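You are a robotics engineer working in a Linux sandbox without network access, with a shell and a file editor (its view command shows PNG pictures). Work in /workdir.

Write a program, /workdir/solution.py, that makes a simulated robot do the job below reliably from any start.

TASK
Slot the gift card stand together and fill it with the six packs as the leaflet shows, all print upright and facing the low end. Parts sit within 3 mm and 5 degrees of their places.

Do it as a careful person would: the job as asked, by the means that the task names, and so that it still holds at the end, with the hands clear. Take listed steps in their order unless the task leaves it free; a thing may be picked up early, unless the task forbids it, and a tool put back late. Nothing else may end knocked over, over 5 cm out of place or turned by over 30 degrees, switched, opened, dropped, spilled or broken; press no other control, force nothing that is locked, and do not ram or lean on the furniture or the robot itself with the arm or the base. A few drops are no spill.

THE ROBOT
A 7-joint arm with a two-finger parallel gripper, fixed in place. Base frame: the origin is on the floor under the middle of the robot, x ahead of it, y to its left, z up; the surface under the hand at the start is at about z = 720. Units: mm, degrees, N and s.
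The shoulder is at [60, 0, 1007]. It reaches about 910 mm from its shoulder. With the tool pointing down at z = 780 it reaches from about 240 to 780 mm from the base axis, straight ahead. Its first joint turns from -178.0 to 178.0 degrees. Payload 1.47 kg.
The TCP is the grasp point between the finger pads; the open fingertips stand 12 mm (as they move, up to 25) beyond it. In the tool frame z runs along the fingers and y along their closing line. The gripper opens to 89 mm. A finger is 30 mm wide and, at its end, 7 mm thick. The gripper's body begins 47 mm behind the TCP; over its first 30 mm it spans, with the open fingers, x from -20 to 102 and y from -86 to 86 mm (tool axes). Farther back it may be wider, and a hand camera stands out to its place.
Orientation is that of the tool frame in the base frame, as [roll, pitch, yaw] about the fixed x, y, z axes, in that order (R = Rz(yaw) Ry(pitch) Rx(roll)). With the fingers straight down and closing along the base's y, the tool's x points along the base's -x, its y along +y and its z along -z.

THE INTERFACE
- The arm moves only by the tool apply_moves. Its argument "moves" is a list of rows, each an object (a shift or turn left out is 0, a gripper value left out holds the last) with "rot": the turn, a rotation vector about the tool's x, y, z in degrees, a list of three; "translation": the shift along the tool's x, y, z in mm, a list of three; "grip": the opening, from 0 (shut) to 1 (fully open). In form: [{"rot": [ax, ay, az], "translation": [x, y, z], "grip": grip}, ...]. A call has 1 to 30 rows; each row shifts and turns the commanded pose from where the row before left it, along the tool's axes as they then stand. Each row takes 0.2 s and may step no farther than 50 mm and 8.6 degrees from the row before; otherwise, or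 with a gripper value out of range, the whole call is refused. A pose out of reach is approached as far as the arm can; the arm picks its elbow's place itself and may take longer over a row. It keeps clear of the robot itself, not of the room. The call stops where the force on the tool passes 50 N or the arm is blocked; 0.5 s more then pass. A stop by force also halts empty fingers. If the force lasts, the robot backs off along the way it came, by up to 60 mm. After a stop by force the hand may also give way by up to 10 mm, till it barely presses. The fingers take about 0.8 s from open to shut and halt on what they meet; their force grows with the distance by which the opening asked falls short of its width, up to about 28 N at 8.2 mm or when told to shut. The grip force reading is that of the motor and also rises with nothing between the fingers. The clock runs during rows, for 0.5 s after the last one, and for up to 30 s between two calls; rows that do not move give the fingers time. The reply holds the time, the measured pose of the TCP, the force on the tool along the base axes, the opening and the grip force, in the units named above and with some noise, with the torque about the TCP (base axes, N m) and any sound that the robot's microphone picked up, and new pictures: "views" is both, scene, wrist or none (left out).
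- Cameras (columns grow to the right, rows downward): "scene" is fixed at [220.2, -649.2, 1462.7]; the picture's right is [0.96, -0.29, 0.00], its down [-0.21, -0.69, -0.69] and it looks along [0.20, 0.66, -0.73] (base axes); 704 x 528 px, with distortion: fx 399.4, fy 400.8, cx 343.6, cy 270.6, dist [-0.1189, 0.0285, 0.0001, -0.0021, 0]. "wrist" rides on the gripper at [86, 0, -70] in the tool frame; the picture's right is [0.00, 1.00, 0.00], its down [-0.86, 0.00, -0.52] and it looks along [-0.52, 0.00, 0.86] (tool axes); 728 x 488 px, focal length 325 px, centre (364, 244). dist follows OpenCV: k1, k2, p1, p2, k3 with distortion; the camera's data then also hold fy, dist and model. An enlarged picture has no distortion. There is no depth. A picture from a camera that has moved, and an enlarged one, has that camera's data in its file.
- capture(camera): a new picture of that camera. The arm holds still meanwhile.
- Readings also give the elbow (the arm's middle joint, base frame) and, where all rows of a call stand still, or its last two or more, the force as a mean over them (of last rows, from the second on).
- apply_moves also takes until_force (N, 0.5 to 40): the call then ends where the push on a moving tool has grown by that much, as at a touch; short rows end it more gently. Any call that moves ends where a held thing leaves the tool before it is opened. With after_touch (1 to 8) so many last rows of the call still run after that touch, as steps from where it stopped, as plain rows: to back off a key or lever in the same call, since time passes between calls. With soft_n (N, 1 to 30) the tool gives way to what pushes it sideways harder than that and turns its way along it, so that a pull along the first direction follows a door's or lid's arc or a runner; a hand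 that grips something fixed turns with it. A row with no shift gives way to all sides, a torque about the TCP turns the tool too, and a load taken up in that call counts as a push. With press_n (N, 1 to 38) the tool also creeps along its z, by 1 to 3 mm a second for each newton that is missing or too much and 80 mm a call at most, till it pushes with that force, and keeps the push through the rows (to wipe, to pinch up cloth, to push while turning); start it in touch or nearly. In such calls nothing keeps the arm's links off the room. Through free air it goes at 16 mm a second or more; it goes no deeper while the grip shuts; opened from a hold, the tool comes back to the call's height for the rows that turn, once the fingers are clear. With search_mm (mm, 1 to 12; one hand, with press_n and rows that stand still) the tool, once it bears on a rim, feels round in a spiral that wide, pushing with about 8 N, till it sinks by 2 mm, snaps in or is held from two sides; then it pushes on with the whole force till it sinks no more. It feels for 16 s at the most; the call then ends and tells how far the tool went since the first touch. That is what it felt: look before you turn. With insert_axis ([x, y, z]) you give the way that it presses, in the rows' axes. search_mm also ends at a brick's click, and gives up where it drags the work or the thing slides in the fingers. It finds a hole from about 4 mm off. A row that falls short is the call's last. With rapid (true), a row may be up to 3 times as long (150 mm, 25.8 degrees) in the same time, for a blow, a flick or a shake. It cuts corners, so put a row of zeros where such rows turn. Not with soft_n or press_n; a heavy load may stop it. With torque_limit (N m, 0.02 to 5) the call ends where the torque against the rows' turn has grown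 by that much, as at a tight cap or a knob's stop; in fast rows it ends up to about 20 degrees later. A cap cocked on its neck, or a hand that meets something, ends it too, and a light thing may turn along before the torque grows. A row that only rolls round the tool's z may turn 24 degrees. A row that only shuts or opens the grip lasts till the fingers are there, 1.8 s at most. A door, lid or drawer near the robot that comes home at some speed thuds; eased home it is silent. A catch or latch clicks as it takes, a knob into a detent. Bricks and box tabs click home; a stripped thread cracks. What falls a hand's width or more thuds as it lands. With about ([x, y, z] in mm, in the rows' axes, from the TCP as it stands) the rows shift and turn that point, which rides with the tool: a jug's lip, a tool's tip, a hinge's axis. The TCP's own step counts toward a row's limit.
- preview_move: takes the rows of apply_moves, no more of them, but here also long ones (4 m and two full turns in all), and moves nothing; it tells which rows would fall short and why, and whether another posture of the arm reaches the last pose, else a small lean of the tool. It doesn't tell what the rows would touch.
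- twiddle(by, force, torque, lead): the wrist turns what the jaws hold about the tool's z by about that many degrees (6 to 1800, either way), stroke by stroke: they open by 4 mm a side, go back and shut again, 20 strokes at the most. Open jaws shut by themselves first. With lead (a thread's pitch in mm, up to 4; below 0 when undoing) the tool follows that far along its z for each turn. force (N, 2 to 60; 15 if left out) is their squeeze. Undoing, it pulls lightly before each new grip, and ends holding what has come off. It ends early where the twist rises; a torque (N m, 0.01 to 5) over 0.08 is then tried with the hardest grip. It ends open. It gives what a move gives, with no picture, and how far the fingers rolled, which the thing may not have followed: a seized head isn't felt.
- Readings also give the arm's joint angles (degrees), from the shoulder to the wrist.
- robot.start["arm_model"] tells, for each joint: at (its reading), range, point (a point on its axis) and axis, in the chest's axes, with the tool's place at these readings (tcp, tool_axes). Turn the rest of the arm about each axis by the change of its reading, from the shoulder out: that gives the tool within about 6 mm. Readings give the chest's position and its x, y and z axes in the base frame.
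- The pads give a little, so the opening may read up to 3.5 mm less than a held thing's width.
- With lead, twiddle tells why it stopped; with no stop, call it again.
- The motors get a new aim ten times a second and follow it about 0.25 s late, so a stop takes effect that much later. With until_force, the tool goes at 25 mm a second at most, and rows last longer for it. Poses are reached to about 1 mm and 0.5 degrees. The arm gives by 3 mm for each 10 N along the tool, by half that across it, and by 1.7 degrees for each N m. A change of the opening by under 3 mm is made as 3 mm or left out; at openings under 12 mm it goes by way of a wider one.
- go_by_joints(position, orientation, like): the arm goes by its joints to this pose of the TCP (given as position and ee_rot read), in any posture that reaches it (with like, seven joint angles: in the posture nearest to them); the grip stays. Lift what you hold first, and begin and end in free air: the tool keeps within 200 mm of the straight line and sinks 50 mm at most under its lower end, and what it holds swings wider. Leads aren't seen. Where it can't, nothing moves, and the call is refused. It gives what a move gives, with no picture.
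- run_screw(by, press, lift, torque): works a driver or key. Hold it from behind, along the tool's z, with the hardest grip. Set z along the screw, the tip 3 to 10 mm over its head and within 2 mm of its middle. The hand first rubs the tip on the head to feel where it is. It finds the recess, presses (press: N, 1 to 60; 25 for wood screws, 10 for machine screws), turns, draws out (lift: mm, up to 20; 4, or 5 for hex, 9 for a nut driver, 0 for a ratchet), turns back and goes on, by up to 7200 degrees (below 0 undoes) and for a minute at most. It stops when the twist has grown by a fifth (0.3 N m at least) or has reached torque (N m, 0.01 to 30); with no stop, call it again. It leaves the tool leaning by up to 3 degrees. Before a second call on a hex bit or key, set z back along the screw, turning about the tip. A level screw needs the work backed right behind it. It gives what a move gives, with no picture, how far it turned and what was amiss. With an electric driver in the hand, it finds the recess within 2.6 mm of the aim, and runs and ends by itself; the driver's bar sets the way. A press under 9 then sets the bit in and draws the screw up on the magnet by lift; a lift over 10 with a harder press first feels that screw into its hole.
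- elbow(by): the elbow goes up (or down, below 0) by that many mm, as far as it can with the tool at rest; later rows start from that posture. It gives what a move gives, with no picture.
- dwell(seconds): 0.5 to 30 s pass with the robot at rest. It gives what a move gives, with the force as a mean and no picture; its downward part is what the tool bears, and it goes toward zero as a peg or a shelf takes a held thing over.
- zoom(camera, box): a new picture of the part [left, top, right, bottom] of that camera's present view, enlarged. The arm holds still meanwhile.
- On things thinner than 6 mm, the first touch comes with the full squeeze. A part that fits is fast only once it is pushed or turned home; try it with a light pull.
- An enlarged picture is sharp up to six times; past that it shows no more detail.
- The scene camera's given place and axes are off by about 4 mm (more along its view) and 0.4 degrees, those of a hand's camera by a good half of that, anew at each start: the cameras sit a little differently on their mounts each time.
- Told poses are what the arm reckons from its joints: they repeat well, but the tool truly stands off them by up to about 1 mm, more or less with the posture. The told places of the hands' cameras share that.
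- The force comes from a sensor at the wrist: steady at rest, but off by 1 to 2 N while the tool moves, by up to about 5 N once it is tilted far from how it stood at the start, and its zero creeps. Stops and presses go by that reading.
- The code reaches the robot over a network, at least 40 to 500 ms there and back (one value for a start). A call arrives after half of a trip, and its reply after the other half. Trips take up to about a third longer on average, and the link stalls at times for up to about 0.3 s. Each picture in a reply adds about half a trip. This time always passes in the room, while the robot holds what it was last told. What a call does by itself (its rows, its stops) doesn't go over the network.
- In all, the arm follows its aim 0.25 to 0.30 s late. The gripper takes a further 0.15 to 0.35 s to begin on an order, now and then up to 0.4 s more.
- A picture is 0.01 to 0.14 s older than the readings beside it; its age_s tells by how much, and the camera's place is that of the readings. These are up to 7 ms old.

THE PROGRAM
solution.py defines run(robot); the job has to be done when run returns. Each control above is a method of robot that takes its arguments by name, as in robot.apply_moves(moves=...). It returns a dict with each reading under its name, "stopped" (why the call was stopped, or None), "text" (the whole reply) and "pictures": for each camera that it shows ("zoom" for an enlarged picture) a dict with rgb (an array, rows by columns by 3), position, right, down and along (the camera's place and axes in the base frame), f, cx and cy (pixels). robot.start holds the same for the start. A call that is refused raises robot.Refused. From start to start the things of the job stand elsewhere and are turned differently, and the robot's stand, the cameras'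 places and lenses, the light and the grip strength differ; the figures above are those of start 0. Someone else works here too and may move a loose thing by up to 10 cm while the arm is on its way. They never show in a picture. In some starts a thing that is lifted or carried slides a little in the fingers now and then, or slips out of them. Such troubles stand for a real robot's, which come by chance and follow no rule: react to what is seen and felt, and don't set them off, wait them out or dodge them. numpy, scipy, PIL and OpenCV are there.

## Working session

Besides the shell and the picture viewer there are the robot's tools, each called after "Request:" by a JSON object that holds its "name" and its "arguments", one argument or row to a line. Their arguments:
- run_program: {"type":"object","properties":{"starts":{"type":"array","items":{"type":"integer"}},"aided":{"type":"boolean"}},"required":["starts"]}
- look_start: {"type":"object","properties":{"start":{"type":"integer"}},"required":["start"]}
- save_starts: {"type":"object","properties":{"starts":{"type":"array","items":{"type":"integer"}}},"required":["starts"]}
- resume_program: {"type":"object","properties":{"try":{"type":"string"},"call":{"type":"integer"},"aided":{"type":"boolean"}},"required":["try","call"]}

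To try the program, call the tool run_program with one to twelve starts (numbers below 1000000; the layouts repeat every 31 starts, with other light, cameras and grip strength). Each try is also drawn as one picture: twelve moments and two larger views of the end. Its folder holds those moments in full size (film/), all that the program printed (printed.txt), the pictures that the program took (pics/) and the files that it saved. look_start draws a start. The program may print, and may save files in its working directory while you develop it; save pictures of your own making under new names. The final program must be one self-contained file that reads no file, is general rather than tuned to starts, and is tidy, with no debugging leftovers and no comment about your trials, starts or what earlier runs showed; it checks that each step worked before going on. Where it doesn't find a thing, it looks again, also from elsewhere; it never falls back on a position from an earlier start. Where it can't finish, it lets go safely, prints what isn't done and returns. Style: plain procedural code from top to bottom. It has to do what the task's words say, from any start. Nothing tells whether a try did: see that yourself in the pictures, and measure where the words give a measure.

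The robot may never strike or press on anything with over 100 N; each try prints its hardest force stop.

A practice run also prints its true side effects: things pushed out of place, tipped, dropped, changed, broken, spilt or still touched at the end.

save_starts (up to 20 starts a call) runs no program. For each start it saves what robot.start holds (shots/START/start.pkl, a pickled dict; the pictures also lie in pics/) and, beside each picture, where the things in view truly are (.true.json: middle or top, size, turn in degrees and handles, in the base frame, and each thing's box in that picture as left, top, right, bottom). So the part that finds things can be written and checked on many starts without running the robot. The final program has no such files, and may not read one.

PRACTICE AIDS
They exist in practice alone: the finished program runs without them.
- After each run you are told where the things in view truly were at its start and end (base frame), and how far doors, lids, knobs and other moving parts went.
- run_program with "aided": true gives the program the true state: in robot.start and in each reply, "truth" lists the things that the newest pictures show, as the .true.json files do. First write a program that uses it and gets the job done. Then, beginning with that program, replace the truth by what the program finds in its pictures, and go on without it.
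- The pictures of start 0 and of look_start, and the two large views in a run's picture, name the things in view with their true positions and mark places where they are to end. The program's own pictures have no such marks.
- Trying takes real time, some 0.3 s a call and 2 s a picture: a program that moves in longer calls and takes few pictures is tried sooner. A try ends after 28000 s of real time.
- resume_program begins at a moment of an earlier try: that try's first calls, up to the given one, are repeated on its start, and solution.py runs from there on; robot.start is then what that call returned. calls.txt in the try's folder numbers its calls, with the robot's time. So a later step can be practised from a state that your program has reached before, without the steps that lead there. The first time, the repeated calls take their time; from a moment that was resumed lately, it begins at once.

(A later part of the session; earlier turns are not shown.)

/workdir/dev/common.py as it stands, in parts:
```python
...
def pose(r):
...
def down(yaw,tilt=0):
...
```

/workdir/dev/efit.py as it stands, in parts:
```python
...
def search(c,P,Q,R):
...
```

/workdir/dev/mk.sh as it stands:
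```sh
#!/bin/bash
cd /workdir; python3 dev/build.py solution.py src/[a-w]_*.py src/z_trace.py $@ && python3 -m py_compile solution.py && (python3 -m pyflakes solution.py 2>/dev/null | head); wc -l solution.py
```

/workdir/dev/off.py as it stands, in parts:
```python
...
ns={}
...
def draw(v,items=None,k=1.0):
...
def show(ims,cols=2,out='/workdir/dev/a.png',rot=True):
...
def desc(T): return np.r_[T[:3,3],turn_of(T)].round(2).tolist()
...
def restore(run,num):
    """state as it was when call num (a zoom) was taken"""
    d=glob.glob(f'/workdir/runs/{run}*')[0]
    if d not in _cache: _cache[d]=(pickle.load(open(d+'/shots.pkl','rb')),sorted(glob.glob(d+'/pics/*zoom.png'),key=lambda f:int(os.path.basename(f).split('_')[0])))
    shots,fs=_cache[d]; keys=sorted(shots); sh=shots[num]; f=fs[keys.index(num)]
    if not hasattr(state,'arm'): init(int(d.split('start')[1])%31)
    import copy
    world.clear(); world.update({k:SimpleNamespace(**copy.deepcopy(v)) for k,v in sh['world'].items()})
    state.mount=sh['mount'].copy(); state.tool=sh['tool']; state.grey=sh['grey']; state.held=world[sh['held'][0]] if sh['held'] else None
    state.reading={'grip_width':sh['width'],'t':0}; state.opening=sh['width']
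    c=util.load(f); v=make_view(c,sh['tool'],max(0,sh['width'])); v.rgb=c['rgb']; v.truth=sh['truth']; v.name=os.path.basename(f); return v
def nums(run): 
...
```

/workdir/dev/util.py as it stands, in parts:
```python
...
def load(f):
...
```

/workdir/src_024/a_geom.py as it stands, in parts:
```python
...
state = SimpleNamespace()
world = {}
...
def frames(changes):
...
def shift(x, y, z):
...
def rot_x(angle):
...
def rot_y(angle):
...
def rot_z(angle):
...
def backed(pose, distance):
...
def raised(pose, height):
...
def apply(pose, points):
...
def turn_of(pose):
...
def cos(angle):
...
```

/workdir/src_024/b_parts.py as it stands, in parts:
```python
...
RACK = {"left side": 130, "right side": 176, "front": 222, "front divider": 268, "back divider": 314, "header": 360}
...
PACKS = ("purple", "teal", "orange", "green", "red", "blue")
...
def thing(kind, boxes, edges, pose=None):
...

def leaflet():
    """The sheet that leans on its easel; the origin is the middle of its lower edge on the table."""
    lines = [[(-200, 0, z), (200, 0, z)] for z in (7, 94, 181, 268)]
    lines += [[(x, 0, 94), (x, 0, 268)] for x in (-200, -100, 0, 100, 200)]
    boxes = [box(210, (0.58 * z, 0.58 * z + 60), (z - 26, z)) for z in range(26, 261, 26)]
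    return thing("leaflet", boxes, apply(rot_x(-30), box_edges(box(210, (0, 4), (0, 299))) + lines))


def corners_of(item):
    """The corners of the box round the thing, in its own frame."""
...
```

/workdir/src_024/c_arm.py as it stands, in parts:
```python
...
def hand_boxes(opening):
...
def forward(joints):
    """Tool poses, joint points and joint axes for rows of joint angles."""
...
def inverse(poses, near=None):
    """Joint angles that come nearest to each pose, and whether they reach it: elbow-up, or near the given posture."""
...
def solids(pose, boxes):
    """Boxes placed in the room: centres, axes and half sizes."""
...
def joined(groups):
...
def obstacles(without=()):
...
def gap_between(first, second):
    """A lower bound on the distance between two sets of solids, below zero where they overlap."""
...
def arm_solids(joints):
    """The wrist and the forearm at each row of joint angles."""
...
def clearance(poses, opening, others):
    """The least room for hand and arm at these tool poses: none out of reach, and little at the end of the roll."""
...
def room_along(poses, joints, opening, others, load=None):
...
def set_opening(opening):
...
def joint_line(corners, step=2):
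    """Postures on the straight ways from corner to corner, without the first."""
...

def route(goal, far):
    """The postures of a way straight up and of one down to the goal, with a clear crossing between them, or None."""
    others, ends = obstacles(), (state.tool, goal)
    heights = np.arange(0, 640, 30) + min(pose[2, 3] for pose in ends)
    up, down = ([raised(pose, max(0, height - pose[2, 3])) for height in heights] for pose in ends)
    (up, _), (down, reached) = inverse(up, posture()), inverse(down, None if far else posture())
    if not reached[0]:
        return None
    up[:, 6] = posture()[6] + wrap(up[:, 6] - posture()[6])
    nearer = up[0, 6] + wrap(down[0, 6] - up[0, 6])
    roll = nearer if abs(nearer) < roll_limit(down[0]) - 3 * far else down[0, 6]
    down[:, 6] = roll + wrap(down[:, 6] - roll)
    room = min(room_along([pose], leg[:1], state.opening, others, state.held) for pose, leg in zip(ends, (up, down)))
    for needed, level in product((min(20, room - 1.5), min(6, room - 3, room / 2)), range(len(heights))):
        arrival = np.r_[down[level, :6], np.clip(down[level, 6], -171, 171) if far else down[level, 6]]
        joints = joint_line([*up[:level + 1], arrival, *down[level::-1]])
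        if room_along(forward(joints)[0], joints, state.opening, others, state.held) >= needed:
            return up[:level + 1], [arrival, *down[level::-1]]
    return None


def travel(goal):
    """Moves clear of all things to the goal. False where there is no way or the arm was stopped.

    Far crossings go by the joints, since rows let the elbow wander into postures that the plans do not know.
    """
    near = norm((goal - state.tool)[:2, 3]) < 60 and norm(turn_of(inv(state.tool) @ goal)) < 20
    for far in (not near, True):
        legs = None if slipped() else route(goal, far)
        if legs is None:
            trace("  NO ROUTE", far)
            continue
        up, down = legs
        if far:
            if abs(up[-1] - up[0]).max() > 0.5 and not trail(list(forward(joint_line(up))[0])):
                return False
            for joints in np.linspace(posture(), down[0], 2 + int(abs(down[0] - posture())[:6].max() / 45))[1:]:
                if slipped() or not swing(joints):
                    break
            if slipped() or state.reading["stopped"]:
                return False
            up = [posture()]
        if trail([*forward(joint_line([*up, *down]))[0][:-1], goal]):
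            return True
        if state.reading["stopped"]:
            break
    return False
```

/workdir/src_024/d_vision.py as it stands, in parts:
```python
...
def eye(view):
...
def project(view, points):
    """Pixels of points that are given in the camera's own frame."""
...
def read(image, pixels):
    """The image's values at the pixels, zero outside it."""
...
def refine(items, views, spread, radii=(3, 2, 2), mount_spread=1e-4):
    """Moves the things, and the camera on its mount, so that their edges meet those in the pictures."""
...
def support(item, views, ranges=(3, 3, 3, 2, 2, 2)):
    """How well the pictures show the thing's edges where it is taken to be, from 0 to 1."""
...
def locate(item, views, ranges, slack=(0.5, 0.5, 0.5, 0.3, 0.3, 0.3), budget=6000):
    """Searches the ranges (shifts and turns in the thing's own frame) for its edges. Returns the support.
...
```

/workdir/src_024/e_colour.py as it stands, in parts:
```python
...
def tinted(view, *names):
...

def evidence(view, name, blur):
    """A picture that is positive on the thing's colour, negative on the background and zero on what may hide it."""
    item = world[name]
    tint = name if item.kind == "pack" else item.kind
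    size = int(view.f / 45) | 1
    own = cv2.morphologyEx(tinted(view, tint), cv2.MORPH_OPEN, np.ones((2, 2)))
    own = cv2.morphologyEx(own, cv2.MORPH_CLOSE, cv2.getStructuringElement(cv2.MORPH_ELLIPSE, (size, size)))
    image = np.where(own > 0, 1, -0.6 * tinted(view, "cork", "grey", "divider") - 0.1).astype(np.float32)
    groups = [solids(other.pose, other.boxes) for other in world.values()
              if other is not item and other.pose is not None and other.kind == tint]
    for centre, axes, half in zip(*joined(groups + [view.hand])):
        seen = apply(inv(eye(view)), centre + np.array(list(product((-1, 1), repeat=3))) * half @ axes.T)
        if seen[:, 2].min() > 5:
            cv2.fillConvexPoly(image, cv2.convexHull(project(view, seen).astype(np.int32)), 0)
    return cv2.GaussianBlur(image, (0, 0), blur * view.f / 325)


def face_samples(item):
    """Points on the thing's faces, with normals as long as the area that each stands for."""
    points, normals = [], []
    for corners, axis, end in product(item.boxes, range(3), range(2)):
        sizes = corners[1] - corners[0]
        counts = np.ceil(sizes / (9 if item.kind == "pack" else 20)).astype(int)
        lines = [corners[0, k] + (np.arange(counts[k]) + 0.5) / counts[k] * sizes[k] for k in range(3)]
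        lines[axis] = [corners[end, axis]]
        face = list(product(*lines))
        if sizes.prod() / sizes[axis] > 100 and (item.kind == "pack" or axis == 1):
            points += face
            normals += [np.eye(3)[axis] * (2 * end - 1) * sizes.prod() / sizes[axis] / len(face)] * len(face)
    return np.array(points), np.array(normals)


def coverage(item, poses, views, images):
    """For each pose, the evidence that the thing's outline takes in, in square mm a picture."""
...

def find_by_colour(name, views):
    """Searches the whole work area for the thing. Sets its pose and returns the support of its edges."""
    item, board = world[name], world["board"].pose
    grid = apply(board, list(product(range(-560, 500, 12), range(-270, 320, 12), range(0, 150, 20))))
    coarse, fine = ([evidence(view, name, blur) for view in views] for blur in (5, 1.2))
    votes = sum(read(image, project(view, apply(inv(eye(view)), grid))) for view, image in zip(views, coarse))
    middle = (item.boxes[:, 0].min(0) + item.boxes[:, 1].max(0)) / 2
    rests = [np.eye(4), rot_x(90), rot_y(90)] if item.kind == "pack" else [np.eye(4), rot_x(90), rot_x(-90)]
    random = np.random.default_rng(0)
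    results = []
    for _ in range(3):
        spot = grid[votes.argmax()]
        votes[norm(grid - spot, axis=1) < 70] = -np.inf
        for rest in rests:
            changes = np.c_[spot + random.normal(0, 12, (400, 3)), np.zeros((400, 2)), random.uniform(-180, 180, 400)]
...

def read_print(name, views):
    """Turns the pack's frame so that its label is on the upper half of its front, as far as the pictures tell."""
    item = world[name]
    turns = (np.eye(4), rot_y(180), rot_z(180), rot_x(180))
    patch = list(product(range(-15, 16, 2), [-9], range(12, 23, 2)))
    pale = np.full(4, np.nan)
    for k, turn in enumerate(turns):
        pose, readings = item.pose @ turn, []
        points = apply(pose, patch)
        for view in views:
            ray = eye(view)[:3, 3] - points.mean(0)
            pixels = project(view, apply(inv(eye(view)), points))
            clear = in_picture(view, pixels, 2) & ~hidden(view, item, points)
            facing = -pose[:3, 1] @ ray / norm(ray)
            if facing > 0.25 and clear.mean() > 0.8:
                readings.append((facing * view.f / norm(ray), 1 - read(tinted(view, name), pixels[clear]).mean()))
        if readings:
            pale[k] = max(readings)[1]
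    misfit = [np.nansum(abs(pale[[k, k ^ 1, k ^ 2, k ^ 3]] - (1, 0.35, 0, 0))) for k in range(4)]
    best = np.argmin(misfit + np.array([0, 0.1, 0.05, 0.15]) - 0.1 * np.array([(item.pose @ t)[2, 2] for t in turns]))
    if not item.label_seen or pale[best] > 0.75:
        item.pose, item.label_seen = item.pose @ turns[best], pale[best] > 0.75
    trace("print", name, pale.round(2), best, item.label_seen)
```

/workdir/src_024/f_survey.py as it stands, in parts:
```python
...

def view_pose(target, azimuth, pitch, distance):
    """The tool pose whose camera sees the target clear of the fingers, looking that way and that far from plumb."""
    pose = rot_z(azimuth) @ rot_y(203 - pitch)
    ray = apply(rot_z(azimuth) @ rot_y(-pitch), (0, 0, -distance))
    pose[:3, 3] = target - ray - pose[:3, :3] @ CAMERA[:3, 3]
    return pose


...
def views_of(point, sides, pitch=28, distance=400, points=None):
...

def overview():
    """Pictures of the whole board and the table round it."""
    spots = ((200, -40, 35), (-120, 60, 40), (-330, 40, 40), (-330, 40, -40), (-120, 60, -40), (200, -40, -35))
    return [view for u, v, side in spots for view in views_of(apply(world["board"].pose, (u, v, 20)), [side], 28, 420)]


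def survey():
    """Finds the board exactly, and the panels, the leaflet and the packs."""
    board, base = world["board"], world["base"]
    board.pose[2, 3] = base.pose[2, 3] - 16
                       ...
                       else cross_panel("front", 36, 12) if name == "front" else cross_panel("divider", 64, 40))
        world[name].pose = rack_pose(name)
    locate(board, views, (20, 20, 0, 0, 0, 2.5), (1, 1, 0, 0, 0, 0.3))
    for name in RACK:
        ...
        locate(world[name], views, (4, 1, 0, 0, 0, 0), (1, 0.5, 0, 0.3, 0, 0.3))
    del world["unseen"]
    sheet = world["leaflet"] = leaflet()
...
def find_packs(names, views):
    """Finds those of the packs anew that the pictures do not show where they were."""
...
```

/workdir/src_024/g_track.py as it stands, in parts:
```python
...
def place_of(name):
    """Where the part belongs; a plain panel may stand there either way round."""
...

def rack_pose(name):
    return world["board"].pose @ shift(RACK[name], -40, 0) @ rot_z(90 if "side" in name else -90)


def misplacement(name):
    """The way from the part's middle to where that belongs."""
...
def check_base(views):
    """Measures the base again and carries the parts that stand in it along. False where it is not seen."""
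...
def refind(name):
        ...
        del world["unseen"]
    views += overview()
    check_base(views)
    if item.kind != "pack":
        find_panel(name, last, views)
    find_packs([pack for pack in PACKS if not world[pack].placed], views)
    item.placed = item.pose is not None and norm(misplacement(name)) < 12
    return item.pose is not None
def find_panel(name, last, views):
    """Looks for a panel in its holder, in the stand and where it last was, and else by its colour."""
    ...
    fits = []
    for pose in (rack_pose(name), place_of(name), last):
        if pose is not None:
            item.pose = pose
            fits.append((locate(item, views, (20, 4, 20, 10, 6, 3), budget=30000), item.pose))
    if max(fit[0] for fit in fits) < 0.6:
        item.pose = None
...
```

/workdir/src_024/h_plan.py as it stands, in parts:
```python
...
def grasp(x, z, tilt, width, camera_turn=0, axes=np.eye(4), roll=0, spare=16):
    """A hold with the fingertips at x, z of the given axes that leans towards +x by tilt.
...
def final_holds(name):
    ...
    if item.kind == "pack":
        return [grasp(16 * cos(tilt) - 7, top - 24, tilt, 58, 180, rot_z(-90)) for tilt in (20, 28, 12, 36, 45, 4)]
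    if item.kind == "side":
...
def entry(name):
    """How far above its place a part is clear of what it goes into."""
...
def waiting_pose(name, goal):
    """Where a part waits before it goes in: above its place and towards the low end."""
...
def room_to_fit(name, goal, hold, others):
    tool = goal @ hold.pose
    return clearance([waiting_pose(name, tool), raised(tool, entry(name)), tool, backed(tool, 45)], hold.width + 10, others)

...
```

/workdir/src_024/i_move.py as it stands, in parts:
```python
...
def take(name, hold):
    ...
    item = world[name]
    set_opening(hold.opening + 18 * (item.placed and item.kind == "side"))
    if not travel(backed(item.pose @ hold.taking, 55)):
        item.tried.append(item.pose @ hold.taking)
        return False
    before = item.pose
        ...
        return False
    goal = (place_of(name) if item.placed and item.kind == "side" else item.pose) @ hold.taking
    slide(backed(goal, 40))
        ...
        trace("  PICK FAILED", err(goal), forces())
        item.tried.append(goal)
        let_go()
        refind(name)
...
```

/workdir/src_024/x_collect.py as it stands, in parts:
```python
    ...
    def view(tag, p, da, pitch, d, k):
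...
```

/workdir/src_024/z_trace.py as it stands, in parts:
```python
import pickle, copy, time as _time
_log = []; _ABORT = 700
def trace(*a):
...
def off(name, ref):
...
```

```bash
cd /workdir/dev; python3 jh.py 025_start17 268 292 0.1 | cut -c1-75; cat > v4.py <<'E'
from off import *
run='025_start17'
arm,calls=pickle.load(open(f'../runs/{run}/calls.pkl','rb'))
for c in calls:
    if 276<=c['n']<=284: print(c['n'],[l for l in c['text'].split('\n') if l.startswith(('contact','ft_'))])
ims=[]
for n in (282,382):
    v=restore(run,n); ims.append(draw(v,[world[k] for k in ('header','base','left side','right side')]+[state.held]))
    j=inverse(state.tool)[0]
    print(n, desc(inv(world['base'].pose)@state.tool), 'hand',gap_between(solids(state.tool,hand_boxes(4)),obstacles()),'arm',gap_between(joined(arm_solids(j)),obstacles()),'held',gap_between(solids(state.held.pose,state.held.boxes),obstacles()), desc(state.held.in_hand))
show(ims,2)
E
python3 v4.py
```

```text
268 apply  2   [ 468  195 1058] act[  28   -8   -1  112   -4   73 -134] ik[
269 go_by  0   [ 470  189  958] act[  22   -1  -10  122   32   66 -143] ik[
270 go_by  0   [ 515  127  895] act[  -4    7   -1  132   68   60 -152] ik[
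271 go_by  0   [ 529  -16  813] act[ -20   15   -0  142  104   53 -161] ik[
272 apply  2   [ 529  -16  814] act[ -20   15   -0  142  104   54 -161] ik[
274 apply  3   [ 540   -8  807] act[ -19   17    0  140  106   53 -162] ik[
275 apply 15   [ 565   15  789] act[ -16   23    2  136  111   51 -163] ik[
276 apply  2   [ 564   17  789] act[ -16   22    3  136  110   51 -162] ik[
277 apply  9 H [ 564   16  824] act[ -16   16    2  138  108   49 -157] ik[
278 apply  6 H [ 564   16  914] act[ -15    2    3  140   98   47 -141] ik[
279 go_by  0 H [ 600  196 1013] act[  -5   18    3  107   73   78 -133] ik[
280 go_by  0 H [ 522  264 1024] act[   6   35    3   73   48  109 -125] ik[
281 apply  2 H [ 521  264 1024] act[   6   35    3   73   48  110 -125] ik[
284 apply  5 H [ 520  262  912] act[   6   42    4   80   46  101 -135] ik[
287 apply  5 H [ 531  274  911] act[   8   45    4   75   45  101 -133] ik[
288 apply  4 H [ 531  274  900] act[   8   46    4   75   44  100 -134] ik[
289 apply 21 H [ 532  273  857] act[   9   50    2   75   45   98 -137] ik[
290 apply 12 H [ 533  275  836] act[   9   52    2   75   45   96 -138] ik[
276 ['contact_force: [-2.1, 1.4, 2.3]', 'ft_torque: [0.16, 0.42, 0.01]']
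277 ['contact_force: [-0.1, -0.5, 0.6]', 'ft_torque: [-0.11, 0.13, 0.03]']
278 ['contact_force: [-0.2, -0.7, 0.7]', 'ft_torque: [-0.09, 0.13, 0.04]']
279 ['contact_force: [0.0, -0.1, 0.5]', 'ft_torque: [-0.18, 0.03, -0.03]']
280 ['contact_force: [0.9, 0.5, 0.1]', 'ft_torque: [0.11, 0.09, -0.13]']
281 ['contact_force: [0.7, 0.3, -0.1]', 'ft_torque: [0.08, 0.06, -0.13]']
284 ['contact_force: [0.0, 0.1, -0.6]', 'ft_torque: [-0.01, 0.04, -0.01]']
282 [107.28, -3.69, 279.23, -0.13, -118.41, 0.2] hand 40.0 arm 40.0 held 38.518467073781636 [-0.55, 0.0, 122.54, 0.0, 118.28, -0.0]
382 [107.46, -29.57, 276.84, 0.07, -118.11, 0.57] hand 40.0 arm 40.0 held 40.0 [-0.49, 0.0, 122.09, 0.0, 117.94, -0.0]
```

View /workdir/dev/a.png

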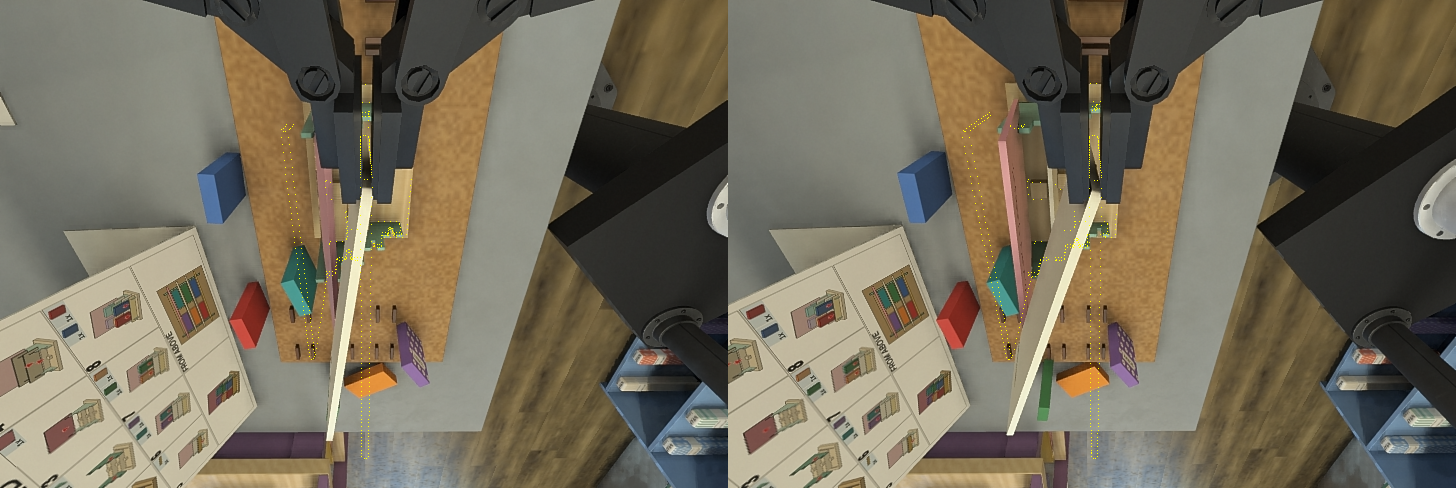

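```bash
cd /workdir/dev; grep "rise\|standoff\|gripped" ../runs/025_start17/log.txt | awk '{n=$2; sub("#","",n); if (n+0>267 && n+0<545) print}' | cut -c8-90; cat > v4.py <<'E'
from off import *
run='025_start17'
for n in (273,282,285,291,382,387):
    if n not in nums(run): continue
    v=restore(run,n); it=state.held or world['back divider']
    c=apply(it.pose,corners_of(it).mean(0))
    t=min([t for t in v.truth if 'divider' in t['name']],key=lambda t:norm(t['centre']-c))
    print(n,(world['base'].pose[:3,:3].T@(t['centre']-c)).round(1),t['yaw'],t['tilt'],t['foot_top_z'])
E
python3 v4.py
```

```text
#273   standoff 0.69 [0.8, 0.1, -0.1] [-0.3, 0.0, 0.2]
#276   gripped 4.40 26.10
#283   rise -5.31
#286   rise 3.32
#292   rise 0.87
#306   standoff 0.61 [-0.7, 4.5, 0.2] [2.3, -0.0, 0.2]
#309   gripped 3.90 25.60
#323   standoff 0.59 [-0.1, 0.9, 0.0] [1.4, -0.0, 1.7]
#326   gripped 3.90 26.10
#337   standoff 0.27 [-0.4, -3.8, 0.0] [1.0, -0.0, 0.3]
#373   standoff 0.68 [0.3, 0.7, -0.1] [0.2, 0.0, 0.3]
#376   gripped 4.70 25.90
#383   rise -1.15
#397   rise -4.31
#412   rise -0.92
#426   standoff 0.62 [0.7, 1.8, 0.0] [1.8, 0.0, 1.2]
#429   gripped 3.90 25.40
#440   standoff 0.28 [-0.4, -2.6, 0.1] [3.4, -0.0, -0.8]
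#476   standoff 0.68 [0.1, -0.9, 0.0] [0.2, 0.0, 0.0]
#479   gripped 0.00 22.50
#516   standoff 0.86 [-0.1, -0.5, -0.0] [-0.0, 0.0, 0.2]
#519   gripped 3.90 25.40
#526   rise 0.18
#529   rise 0.32
#537   rise 0.48
273 [-2.   1.1 -1.1] -135.0 0 [729.0, 793.0]
282 [-0.1 12.5 -6.7] -53.0 4 [954.0, 1029.0]
285 [-2.7  3.8  2.4] -47.0 1 [852.0, 917.0]
291 [-2.2 -0.8 -1.2] -45.0 1 [773.0, 840.0]
382 [ 2.6 29.8 -7.4] -63.0 7 [952.0, 1026.0]
387 [23.2 -9.1 -6.9] 59.0 68 [855.0, 1040.0]
```

```bash
cd /workdir; python3 - <<'E'
def sub(p,a,b):
    s=open(p).read(); assert a in s,(p,a); open(p,'w').write(s.replace(a,b))
p='src/c_arm.py'
s=open(p).read()
a=s.index("    room = min(room_along([pose], leg[:1]"); b=s.index("def travel(goal):")
s=s[:a]+'''
    def room_on(*corners):
        joints = joint_line(corners)
        return room_along(forward(joints)[0], joints, state.opening, others, state.held)

    room = min(room_on(leg[0], leg[0]) for leg in (up, down))
    usual, least = min(20, room - 1.5), min(6, room - 3, room / 2)
    margins = [(usual, 35), (usual, 20), (least, 20)] * far + [(usual, usual), (least, least)]
    for (on_legs, across), level in product(margins, range(len(heights))):
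        arrival = np.r_[down[level, :6], np.clip(down[level, 6], -171, 171) if far else down[level, 6]]
        rising, sinking = [*up[:level + 1]], [arrival, *down[level::-1]]
        if room_on(up[level], *sinking[:2]) >= across and room_on(*rising, *sinking) >= on_legs:
            return rising, sinking
    return None


'''+s[b:]
open(p,'w').write(s)
sub(p,"def route(goal, far):","def route(goal, far):")

# board + panels as one thing
sub('src/b_parts.py','def leaflet():','''def kit_as_delivered():
    """The board together with the panels that stand in its holders."""
    parts = [(np.eye(4), world["board"])] + [(rack_place(name), world[name]) for name in RACK]
    boxes = [np.sort(apply(pose, part.boxes), axis=1) for pose, part in parts]
    return thing("board", np.vstack(boxes), np.vstack([apply(pose, part.edges) for pose, part in parts]))


def rack_place(name):
    return shift(RACK[name], -40, 0) @ rot_z(90 if "side" in name else -90)


def leaflet():''')
sub('src/g_track.py','''def rack_pose(name):
    return world["board"].pose @ shift(RACK[name], -40, 0) @ rot_z(90 if "side" in name else -90)


''','')
sub('src/g_track.py','''    for pose in (rack_pose(name), place_of(name), last):
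        if pose is not None:
            item.pose = pose
            fits.append((locate(item, views, (20, 4, 20, 10, 6, 3), budget=30000), item.pose))
''','''    poses = [pose for pose in (world["board"].pose @ rack_place(name), place_of(name), last) if pose is not None]
    for item.pose, ranges in product(poses, ((20, 18, 0, 0, 0, 4), (20, 4, 20, 10, 6, 3))):
        locate(item, views, ranges, budget=30000)
        fits.append((support(item, views), item.pose))
''')
p='src/f_survey.py'
s=open(p).read()
a=s.index("        world[name].pose = rack_pose(name)\n    locate(board"); b=s.index('    del world["unseen"]')
s=s[:a]+'''    kit = kit_as_delivered()
    fits = []
    for kit.pose in (board.pose, base.pose @ shift(0, 0, -16)):
        fits.append((locate(kit, views, (20, 20, 0, 0, 0, 2.5), (1, 1, 0, 0, 0, 0.3)), kit.pose))
    trace("kit", [round(float(fit[0]), 2) for fit in fits])
    board.pose = max(fits, key=lambda fit: fit[0])[1]
    for name in RACK:
        world[name].pose = board.pose @ rack_place(name)
    for name in RACK:
        locate(world[name], views, (4, 1, 0, 0, 0, 0), (1, 0.5, 0, 0.3, 0, 0.3))
'''+s[b:]
open(p,'w').write(s)

# leaning side, tried holds
sub('src/i_move.py','''    set_opening(hold.opening + 18 * (item.placed and item.kind == "side"))
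''','''    leaning = item.placed and item.kind == "side"
    set_opening(min(89, hold.opening + (12 + 4 * norm(misplacement(name)) if leaning else 0)))
''')
sub('src/i_move.py','''(place_of(name) if item.placed and item.kind == "side" else item.pose)''','''(place_of(name) if leaning else item.pose)''')
sub('src/i_move.py','''        item.tried.append(goal)
''','''        item.tried.append(item.pose @ hold.taking)
''')
# packs: clearance to the neighbour
sub('src/h_plan.py','''        return [grasp(16 * cos(tilt) - 7, top - 24, tilt, 58, 180, rot_z(-90)) for tilt in (20, 28, 12, 36, 45, 4)]''',
'''        return [grasp(16 * cos(tilt) - 7, top - 24, tilt, 58, 180, rot_z(-90), spare=8 if item.placed else 16)
                for tilt in (20, 28, 12, 36, 45, 4)]''')
sub('src/h_plan.py','''    return clearance([waiting_pose(name, tool), raised(tool, entry(name)), tool, backed(tool, 45)], hold.width + 10, others)''',
'''    poses = [waiting_pose(name, tool), raised(tool, entry(name)), tool, backed(tool, 45)]
    return clearance(poses, hold.width + (4 if world[name].kind == "pack" else 10), others)''')
E
grep -n "rack_pose" src/*.py dev/*.py | cut -c1-100
cat > dev/sv.py <<'E'
"""offline test of survey() on the recorded overview pictures"""
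from off import *
import re
runs=[os.path.basename(d) for d in sorted(glob.glob('../runs/0[12]*')) if os.path.exists(d+'/shots.pkl') and int(os.path.basename(d)[:3])>=17 and 'leaflet' in open(d+'/log.txt').read()]
k,m=int(sys.argv[1]),int(sys.argv[2]); sel=sys.argv[3:]
log=[]; ns['trace']=lambda *a:log.append(a)
for run in [r for r in runs if not sel or r in sel][k::m]:
    txt=open(f'../runs/{run}/log.txt').read()
    a=int(re.search(r'#(\d+) mount',txt).group(1)); b=int(re.search(r'#(\d+) leaflet',txt).group(1))
    views=[restore(run,n) for n in nums(run) if a<n<=b]
    truth={}
    for v in views:
        for t in v.truth or []: truth[(t['name'],tuple(t['centre']))]=t
    if not truth: continue
    ns['overview']=lambda *a:views; log.clear(); t0=time.time()
    survey()
    B=[t for t in truth.values() if 'kit board' in t['name']][0]
    e=(inv(shift(*B['centre'])@rot_z(B['yaw']))@world['board'].pose)
    packs=np.array([t['centre'] for t in truth.values() if 'pack' in t['name']])
    cl={l[1]:l[2] for l in log if l[0]=='  found'}
    errs={n:(norm(packs-world[n].pose[:3,3],axis=1).min() if world[n].pose is not None else 999) for n in PACKS}
    print(run[1:3]+'/'+run[9:],'kit',[l[1] for l in log if l[0]=='kit'][0],e[:2,3].round(1),round(turn_of(e)[2],1),'min clarity %.2f'%min(cl.values()),' '.join(f'{n}:{errs[n]:.0f}/{cl[n]:.2f}' for n in PACKS if errs[n]>3.5 or cl[n]<0.55),'%.0fs'%(time.time()-t0),flush=True)
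E
cd dev; python3 sv.py 0 1 025_start16 025_start21 025_start17
```

```text
25/16 kit [0.62, 0.62] [1.6 0.2] -0.1 min clarity 0.00 orange:999/0.00 16s
25/17 kit [0.4, 0.64] [-0.4 -1.5] -0.1 min clarity 0.74  17s
25/21 kit [0.62, 0.62] [0.1 1.5] 0.2 min clarity 0.00 orange:999/0.00 16s
```

```bash
cd /workdir; python3 - <<'E'
def sub(p,a,b):
    s=open(p).read(); assert a in s,(p,a); open(p,'w').write(s.replace(a,b))
p='src/e_colour.py'
s=open(p).read()
a=s.index("def evidence("); b=s.index("def face_samples")
s=s[:a]+'''def closed(mask, size):
    return cv2.morphologyEx(mask, cv2.MORPH_CLOSE, cv2.getStructuringElement(cv2.MORPH_ELLIPSE, (size, size)))


def blank_out(image, view, item, kinds, *more):
    """Sets the image to zero on the other things of these kinds, and on any further solids."""
    groups = [solids(other.pose, other.boxes) for other in world.values()
              if other is not item and other.pose is not None and other.kind in kinds]
    for centre, axes, half in zip(*joined(groups + [view.hand])):
        seen = apply(inv(eye(view)), centre + np.array(list(product((-1, 1), repeat=3))) * half @ axes.T)
        if seen[:, 2].min() > 5:
            cv2.fillConvexPoly(image, cv2.convexHull(project(view, seen).astype(np.int32)), 0)


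def evidence(view, name):
    """A picture that is positive on the thing's colour, negative on the background and zero on what may hide it."""
    item = world[name]
    tint = name if item.kind == "pack" else item.kind
    size = int(view.f / 45) | 1
    own = closed(cv2.morphologyEx(tinted(view, tint), cv2.MORPH_OPEN, np.ones((2, 2))), size)
    image = np.where(own > 0, 1, -0.6 * tinted(view, "cork", "grey", "divider") - 0.1).astype(np.float32)
    if item.kind == "pack":
        cream = cv2.morphologyEx(tinted(view, "divider"), cv2.MORPH_OPEN, np.ones((2, 2)))
        blank_out(cream, view, item, ("base", "divider"))
        printed = cv2.morphologyEx(closed(np.maximum(own, cream), size), cv2.MORPH_OPEN, np.ones((size, size)))
        image[(printed > own) & (cv2.dilate(own, np.ones((9 * size, 9 * size))) > 0)] = 0.5
    blank_out(image, view, item, [tint])
    return image


'''+s[b:]
s=s.replace('''    coarse, fine = ([evidence(view, name, blur) for view in views] for blur in (5, 1.2))
    votes = sum(read(image, project(view, apply(inv(eye(view)), grid))) for view, image in zip(views, coarse))
''','''    images = [evidence(view, name) for view in views]
    coarse, fine = ([cv2.GaussianBlur(image, (0, 0), blur * view.f / 325) for view, image in zip(views, images)]
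                    for blur in (5, 1.2))
    votes = [read(image, project(view, apply(inv(eye(view)), grid))) for view, image in zip(views, coarse)]
    votes = np.maximum(votes, np.multiply(votes, 0.3)).sum(0)
''')
s=s.replace('def blank_out(image, view, item, kinds, *more):','def blank_out(image, view, item, kinds):').replace('of these kinds, and on any further solids.','of these kinds and on the hand.')
open(p,'w').write(s)
sub('src/f_survey.py','(20, 20, 0, 0, 0, 2.5), (1, 1, 0, 0, 0, 0.3)), kit.pose))','(35, 25, 0, 0, 0, 2.5), (1, 1, 0, 0, 0, 0.3), 12000), kit.pose))')
E
cd dev; export OMP_NUM_THREADS=1 OPENBLAS_NUM_THREADS=1; (timeout 570 python3 sv.py 0 2 > /tmp/sv0.txt 2>&1 &  timeout 570 python3 sv.py 1 2 > /tmp/sv1.txt 2>&1; wait); sort /tmp/sv0.txt /tmp/sv1.txt | sed 's/min clarity //; s/ [0-9]*s$//'
```

```text
17/0 kit [0.62, 0.63] [ 0.1 -0.3] 0.2 0.65 
17/10 kit [0.65, 0.65] [-0.1  0. ] 0.1 0.68 
17/18 kit [0.66, 0.66] [-0.4  0.3] 0.2 0.70 
17/20 kit [0.62, 0.63] [-0.2 -0.4] 0.2 0.24 purple:999/0.24
17/24 kit [0.6, 0.64] [ 0.1 -0.7] 0.0 0.20 purple:999/0.20
17/9 kit [0.66, 0.65] [0.9 0.5] -0.1 0.24 purple:999/0.24
20/10 kit [0.63, 0.63] [-0.6  0.2] 0.3 0.67 
20/13 kit [0.68, 0.68] [ 1.1 -0.6] -0.0 0.72 
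20/20 kit [0.63, 0.63] [-0.1 -0.3] 0.2 0.29 purple:999/0.29
20/24 kit [0.6, 0.63] [ 0.3 -1.1] -0.1 0.18 purple:999/0.18
20/6 kit [0.64, 0.64] [-0.  -0.4] 0.0 0.74 
20/9 kit [0.66, 0.65] [0.9 0.3] -0.1 0.25 purple:999/0.25
22/1 kit [0.62, 0.62] [-0.4 -0.3] 0.1 0.28 orange:999/0.28
22/11 kit [0.63, 0.63] [ 0.9 -1.1] 0.1 0.62 
22/12 kit [0.62, 0.62] [-0.4 -0.3] 0.1 0.28 orange:999/0.28
22/2 kit [0.62, 0.64] [ 0.1 -1. ] -0.0 0.20 purple:999/0.20
22/24 kit [0.62, 0.64] [ 0.1 -1. ] -0.0 0.20 purple:999/0.20
22/4 kit [0.67, 0.67] [-0.1  0.4] -0.0 0.20 purple:999/0.20
22/6 kit [0.64, 0.64] [-0.4 -0.3] 0.1 0.74 
22/8 kit [0.6, 0.59] [ 0.6 -1.5] -0.2 0.30 red:999/0.30
23/1 kit [0.65, 0.65] [1.2 0.2] -0.0 0.25 purple:999/0.25
23/24 kit [0.63, 0.63] [ 0.6 -1.1] -0.2 0.23 purple:999/0.23
23/4 kit [0.66, 0.66] [-0.2  0.6] 0.1 0.21 purple:999/0.21
24/1 kit [0.64, 0.66] [-0.7  0. ] 0.1 0.75 
24/14 kit [0.64, 0.66] [-0.7  0. ] 0.1 0.75 
24/23 kit [0.66, 0.66] [-0.2 -1.6] 0.1 0.74 
24/24 kit [0.61, 0.64] [-0.  -0.8] 0.0 0.23 purple:999/0.23
24/29 kit [0.66, 0.66] [1.  0.3] 0.0 0.72 
24/4 kit [0.67, 0.67] [0.2 1.2] -0.1 0.15 purple:999/0.15
25/15 kit [0.63, 0.63] [-1.5 -2.5] 0.0 0.66 
25/16 kit [0.62, 0.62] [1.6 0.2] -0.1 0.69 
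25/17 kit [0.64, 0.64] [-0.4 -1.5] -0.1 0.74 
25/19 kit [0.62, 0.62] [-1.   0.1] 0.2 0.52 red:4/0.52
25/21 kit [0.62, 0.62] [0.1 1.5] 0.2 0.66 
25/22 kit [0.66, 0.66] [-0.7 -1.5] 0.1 0.72 
25/25 kit [0.62, 0.64] [-0.3 -0.2] 0.0 0.30 purple:999/0.30
25/26 kit [0.62, 0.63] [-0.2 -0.2] 0.1 0.27 purple:999/0.27
25/27 kit [0.67, 0.67] [-0.7  0.7] 0.2 0.75 
25/28 kit [0.66, 0.66] [-1.  -0.7] 0.1 0.73 
25/30 kit [0.65, 0.64] [1.1 2. ] -0.1 0.34 purple:999/0.34
```

```bash
cd /workdir; python3 - <<'E'
def sub(p,a,b):
    s=open(p).read(); assert a in s,(p,a); open(p,'w').write(s.replace(a,b))
sub('src/e_colour.py','''    votes = [read(image, project(view, apply(inv(eye(view)), grid))) for view, image in zip(views, coarse)]
    votes = np.maximum(votes, np.multiply(votes, 0.3)).sum(0)
''','''    votes = np.array([read(image, project(view, apply(inv(eye(view)), grid))) for view, image in zip(views, coarse)])
    votes = votes.sum(0) - 3 * (votes.max(0) <= 0)
''')
s=open('dev/off.py').read()
s=s.replace("glob.glob(f'/workdir/runs/{run}*')[0]","min(glob.glob(f'/workdir/runs/{run}*'),key=len)")
open('dev/off.py','w').write(s)
E
cd dev; export OMP_NUM_THREADS=1 OPENBLAS_NUM_THREADS=1; (timeout 570 python3 sv.py 0 2 > /tmp/sv0.txt 2>&1 &  timeout 570 python3 sv.py 1 2 > /tmp/sv1.txt 2>&1; wait); sort /tmp/sv0.txt /tmp/sv1.txt | sed 's/.*kit \[[^]]*\]//; s/min clarity //; s/ [0-9]*s$//' > /tmp/x; sort /tmp/sv0.txt /tmp/sv1.txt | cut -d' ' -f1 | paste - /tmp/x | awk '{printf "%s | ", $0}' | sed 's/\t//g; s/  */ /g'
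```

```text
17/0 [ 0.1 -0.3] 0.2 0.65 | 17/10 [-0.1 0. ] 0.1 0.68 | 17/18 [-0.4 0.3] 0.2 0.70 | 17/20 [-0.2 -0.4] 0.2 0.24 purple:999/0.24 | 17/24 [ 0.1 -0.7] 0.0 0.18 purple:999/0.18 | 17/9 [0.9 0.5] -0.1 0.24 purple:999/0.24 | 20/10 [-0.6 0.2] 0.3 0.67 | 20/13 [ 1.1 -0.6] -0.0 0.72 | 20/20 [-0.1 -0.3] 0.2 0.15 purple:999/0.15 | 20/24 [ 0.3 -1.1] -0.1 0.18 purple:999/0.18 | 20/6 [-0. -0.4] 0.0 0.74 | 20/9 [0.9 0.3] -0.1 0.25 purple:999/0.25 | 22/1 [1.1 0.1] -0.1 0.22 purple:999/0.22 | 22/11 [ 0.9 -1.1] 0.1 0.62 | 22/12 [-0.4 -0.3] 0.1 0.28 orange:999/0.28 | 22/2 [1.1 0.1] 0.1 0.21 purple:999/0.21 | 22/24 [ 0.1 -1. ] -0.0 0.64 | 22/4 [-0.1 0.4] -0.0 0.19 purple:999/0.19 | 22/6 [-0.4 -0.3] 0.1 0.74 | 22/8 [ 0.6 -1.5] -0.2 0.30 red:999/0.30 | 23/1 [1.2 0.2] -0.0 0.21 purple:999/0.21 | 23/24 [ 0.6 -1.1] -0.2 0.23 purple:999/0.23 | 23/4 [-0.2 0.6] 0.1 0.72 | 24/1 [0.9 0.1] 0.1 0.25 purple:999/0.25 | 24/14 [-0.7 0. ] 0.1 0.75 | 24/23 [-0.2 -1.6] 0.1 0.74 | 24/24 [-0. -0.8] 0.0 0.21 purple:999/0.21 | 24/29 [1. 0.3] 0.0 0.72 | 24/4 [0.2 1.2] -0.1 0.16 purple:999/0.16 | 25/15 [-1.5 -2.5] 0.0 0.66 | 25/16 [1.6 0.2] -0.1 0.69 | 25/17 [-0.4 -1.5] -0.1 0.74 | 25/19 [-1. 0.1] 0.2 0.52 red:4/0.52 | 25/21 [0.1 1.5] 0.2 0.66 | 25/22 [-0.7 -1.5] 0.1 0.72 | 25/25 [-0.3 -0.2] 0.0 0.29 purple:999/0.29 | 25/26 [-0.2 -0.2] 0.1 0.27 purple:999/0.27 | 25/27 [-0.7 0.7] 0.2 0.75 | 25/28 [-1. -0.7] 0.1 0.73 | 25/30 [1.1 2. ] -0.1 0.13 purple:999/0.13 | 
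```

```bash
cd /workdir/dev; grep -h "found purple" ../runs/025_start25/log.txt ../runs/025_start30/log.txt ../runs/024_start4/log.txt | head -5 | cut -c1-100; cat > v5.py <<'E'
from off import *
import re
run,name=sys.argv[1:3]
txt=open(f'../runs/{run}/log.txt').read()
a=int(re.search(r'#(\d+) mount',txt).group(1)); b=int(re.search(r'#(\d+) leaflet',txt).group(1))
views=[restore(run,n) for n in nums(run) if a<n<=b]
ns['overview']=lambda *a:views; ns['trace']=lambda *a:0; fp=ns['find_packs']; ns['find_packs']=lambda *a:0
survey()
print(find_by_colour(name,views), world[name].pose is not None and desc(inv(world['board'].pose)@world[name].pose))
ims=[]
for v in views[1:5]:
    e=evidence(v,name); im=v.rgb[:,:,::-1].copy(); im[e>0.9]=(255,0,255); im[(e>0.4)&(e<0.6)]=(0,255,0)
    ims.append(cv2.resize(im,None,fx=0.7,fy=0.7))
show(ims,2)
E
python3 v5.py 025_start25 purple
```

```text
  53.0 #39   found purple 0.82 [-180.1, -82.6, 43.2] [-0.2, 0.0, 23.6]
  62.5 #39   found purple 0.80 [-339.0, -94.0, 41.7] [0.0, 0.3, -0.6]
  60.8 #39   found purple 0.32 False
 439.8 #248   found purple 0.77 [-238.0, -113.7, 42.5] [-0.1, 0.1, -29.0]
0.2874326263289778 [-619.37, 191.95, 20.24, 71.75, 72.09, -74.36]
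```

View /workdir/dev/a.png

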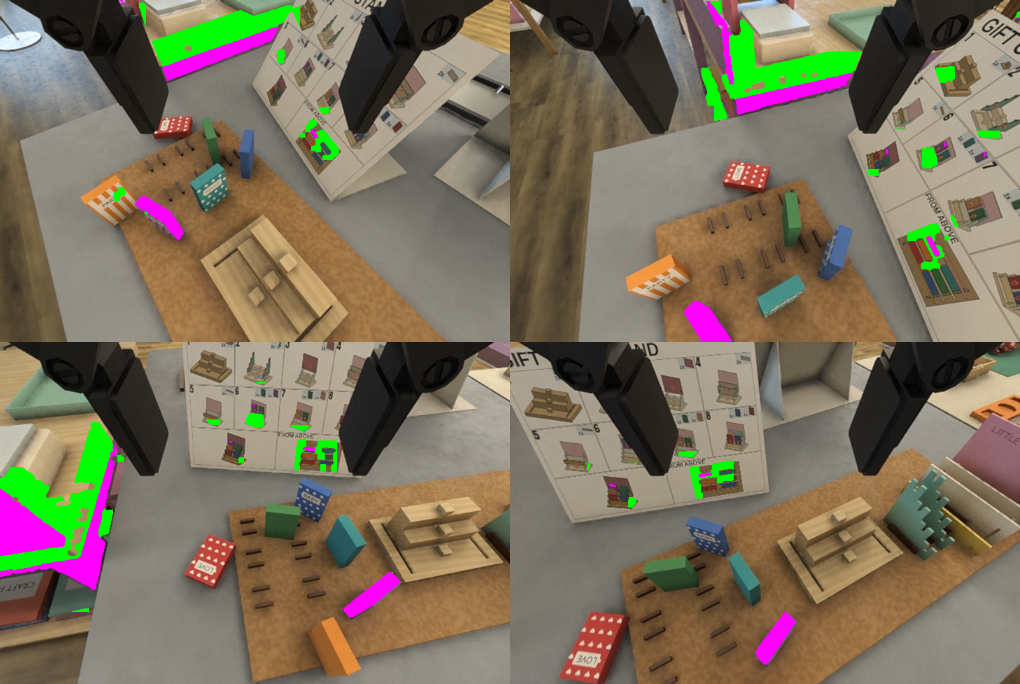

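```bash
cd /workdir; python3 - <<'E'
p='src/e_colour.py'
s=open(p).read()
a=s.index("def find_by_colour("); b=s.index("def read_print")
s=s[:a]+'''def likely_spots(views, images):
    """Points in the work area where the pictures agree on a small patch of the colour, the likeliest first."""
    grid = apply(world["board"].pose, list(product(range(-560, 500, 12), range(-270, 320, 12), range(0, 150, 20))))
    votes = []
    for view, image in zip(views, images):
        around = np.maximum(0, cv2.blur(image, [int(0.4 * view.f)] * 2))
        votes.append(read(image - around, project(view, apply(inv(eye(view)), grid))))
    votes = np.sum(votes, 0) - 3 * (np.max(votes, 0) <= 0)
    spots = []
    for _ in range(7):
        spots.append(grid[votes.argmax()])
        votes[norm(grid - spots[-1], axis=1) < 70] = -np.inf
    return spots


def find_by_colour(name, views):
    """Searches the whole work area for the thing. Sets its pose and returns the support of its edges."""
    item = world[name]
    images = [evidence(view, name) for view in views]
    coarse, fine = ([cv2.GaussianBlur(image, (0, 0), blur * view.f / 325) for view, image in zip(views, images)]
                    for blur in (5, 1.2))
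    centring = shift(*-corners_of(item).mean(0))
    rests = [np.eye(4), rot_x(90), rot_y(90)] if item.kind == "pack" else [np.eye(4), rot_x(90), rot_x(-90)]
    random = np.random.default_rng(0)
    fits = [(0.0, None)]
    for spot in likely_spots(views, coarse):
        results = []
        for rest in rests:
            changes = np.c_[spot + random.normal(0, 12, (400, 3)), np.zeros((400, 2)), random.uniform(-180, 180, 400)]
            poses = frames(changes) @ rest
            for scale in (8, 6, 4, 3, 2, 1.5, 1):
                scores = coverage(item, poses @ centring, views, coarse if scale > 6 else fine)
                poses = poses[np.argsort(-scores)[:10]]
                poses = np.vstack([poses, np.repeat(poses, 15, 0) @ frames(random.normal(0, scale * 0.6, (150, 6)))])
            results.append((scores.max(), poses[0] @ centring))
        for score, item.pose in results:
            if score > 0.7 * max(result[0] for result in results) > 0:
                refine([item], views, (5, 5, 5, 6, 6, 6), (6, 4, 3, 2, 2))
                fits.append((support(item, views), item.pose))
        if max(fit[0] for fit in fits) > 0.6:
            break
    best, item.pose = max(fits, key=lambda fit: fit[0])
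    return best


'''+s[b:]
open(p,'w').write(s)
E
cat > dev/svall.sh <<'E'
cd /workdir/dev; export OMP_NUM_THREADS=1 OPENBLAS_NUM_THREADS=1; (timeout 570 python3 sv.py 0 2 > /tmp/sv0.txt 2>&1 &  timeout 570 python3 sv.py 1 2 > /tmp/sv1.txt 2>&1; wait); sort /tmp/sv0.txt /tmp/sv1.txt | sed 's/ kit .*min clarity//' | awk '{printf "%s | ", $0}' | sed 's/  */ /g'
E
bash dev/svall.sh
```

```text
17/0 0.65 orange:4/0.65 14s | 17/10 0.68 14s | 17/18 0.70 14s | 17/20 0.68 14s | 17/24 0.65 14s | 17/9 0.70 14s | 20/10 0.67 14s | 20/13 0.72 14s | 20/20 0.69 14s | 20/24 0.64 14s | 20/6 0.74 14s | 20/9 0.70 14s | 22/1 0.68 13s | 22/11 0.62 13s | 22/12 0.68 13s | 22/2 0.64 13s | 22/24 0.64 teal:4/0.69 13s | 22/4 0.71 13s | 22/6 0.74 13s | 22/8 0.65 13s | 23/1 0.70 12s | 23/24 0.62 purple:4/0.67 12s | 23/4 0.72 12s | 24/1 0.70 12s | 24/14 0.75 12s | 24/23 0.74 12s | 24/24 0.64 12s | 24/29 0.72 13s | 24/4 0.72 13s | 25/15 0.66 13s | 25/16 0.69 12s | 25/17 0.74 13s | 25/19 0.52 red:4/0.52 16s | 25/21 0.66 13s | 25/22 0.72 14s | 25/25 0.72 13s | 25/26 0.67 14s | 25/27 0.75 13s | 25/28 0.73 14s | 25/30 0.72 13s | 
```

```bash
cd /workdir; python3 - <<'E'
def sub(p,a,b):
    s=open(p).read(); assert a in s,(p,a); open(p,'w').write(s.replace(a,b))
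p='src/f_survey.py'
s=open(p).read()
a=s.index("def overview():"); b=s.index("def survey():")
s=s[:a]+'''def overview(spots=ROUNDS[0]):
    """Pictures of the whole board and the table round it."""
    return [view for u, v, side, pitch in spots
            for view in views_of(apply(world["board"].pose, (u, v, 20)), [side], pitch, 420)]


'''+s[b:]
s=s.replace('''def view_pose(''','''# Two rounds of views: the spot on the board, and the side and the pitch from which to look at it.
ROUNDS = ([(200, -40, 35, 28), (-120, 60, 40, 28), (-330, 40, 40, 28),
           (-330, 40, -40, 28), (-120, 60, -40, 28), (200, -40, -35, 28)],
          [(330, 60, 0, 10), (60, -120, -70, 20), (60, 160, -70, 20), (-150, 170, 0, 10),
           (-400, -80, 0, 10), (-380, 160, 70, 20), (-180, -120, 70, 20)])


def view_pose(''',1)
open(p,'w').write(s)
sub('src/g_track.py','''    views += overview()
    check_base(views)
    if item.kind != "pack":
        find_panel(name, last, views)
    find_packs([pack for pack in PACKS if not world[pack].placed], views)
''','''    for spots in ROUNDS:
        views += overview(spots)
        check_base(views)
        if item.kind != "pack":
            find_panel(name, last, views)
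        find_packs([pack for pack in PACKS if not world[pack].placed], views)
        if item.pose is not None:
            break
''')
sub('src/z_trace.py','_ABORT = 700','_ABORT = 1100')
E
bash dev/mk.sh
```

```text
1689 solution.py
```

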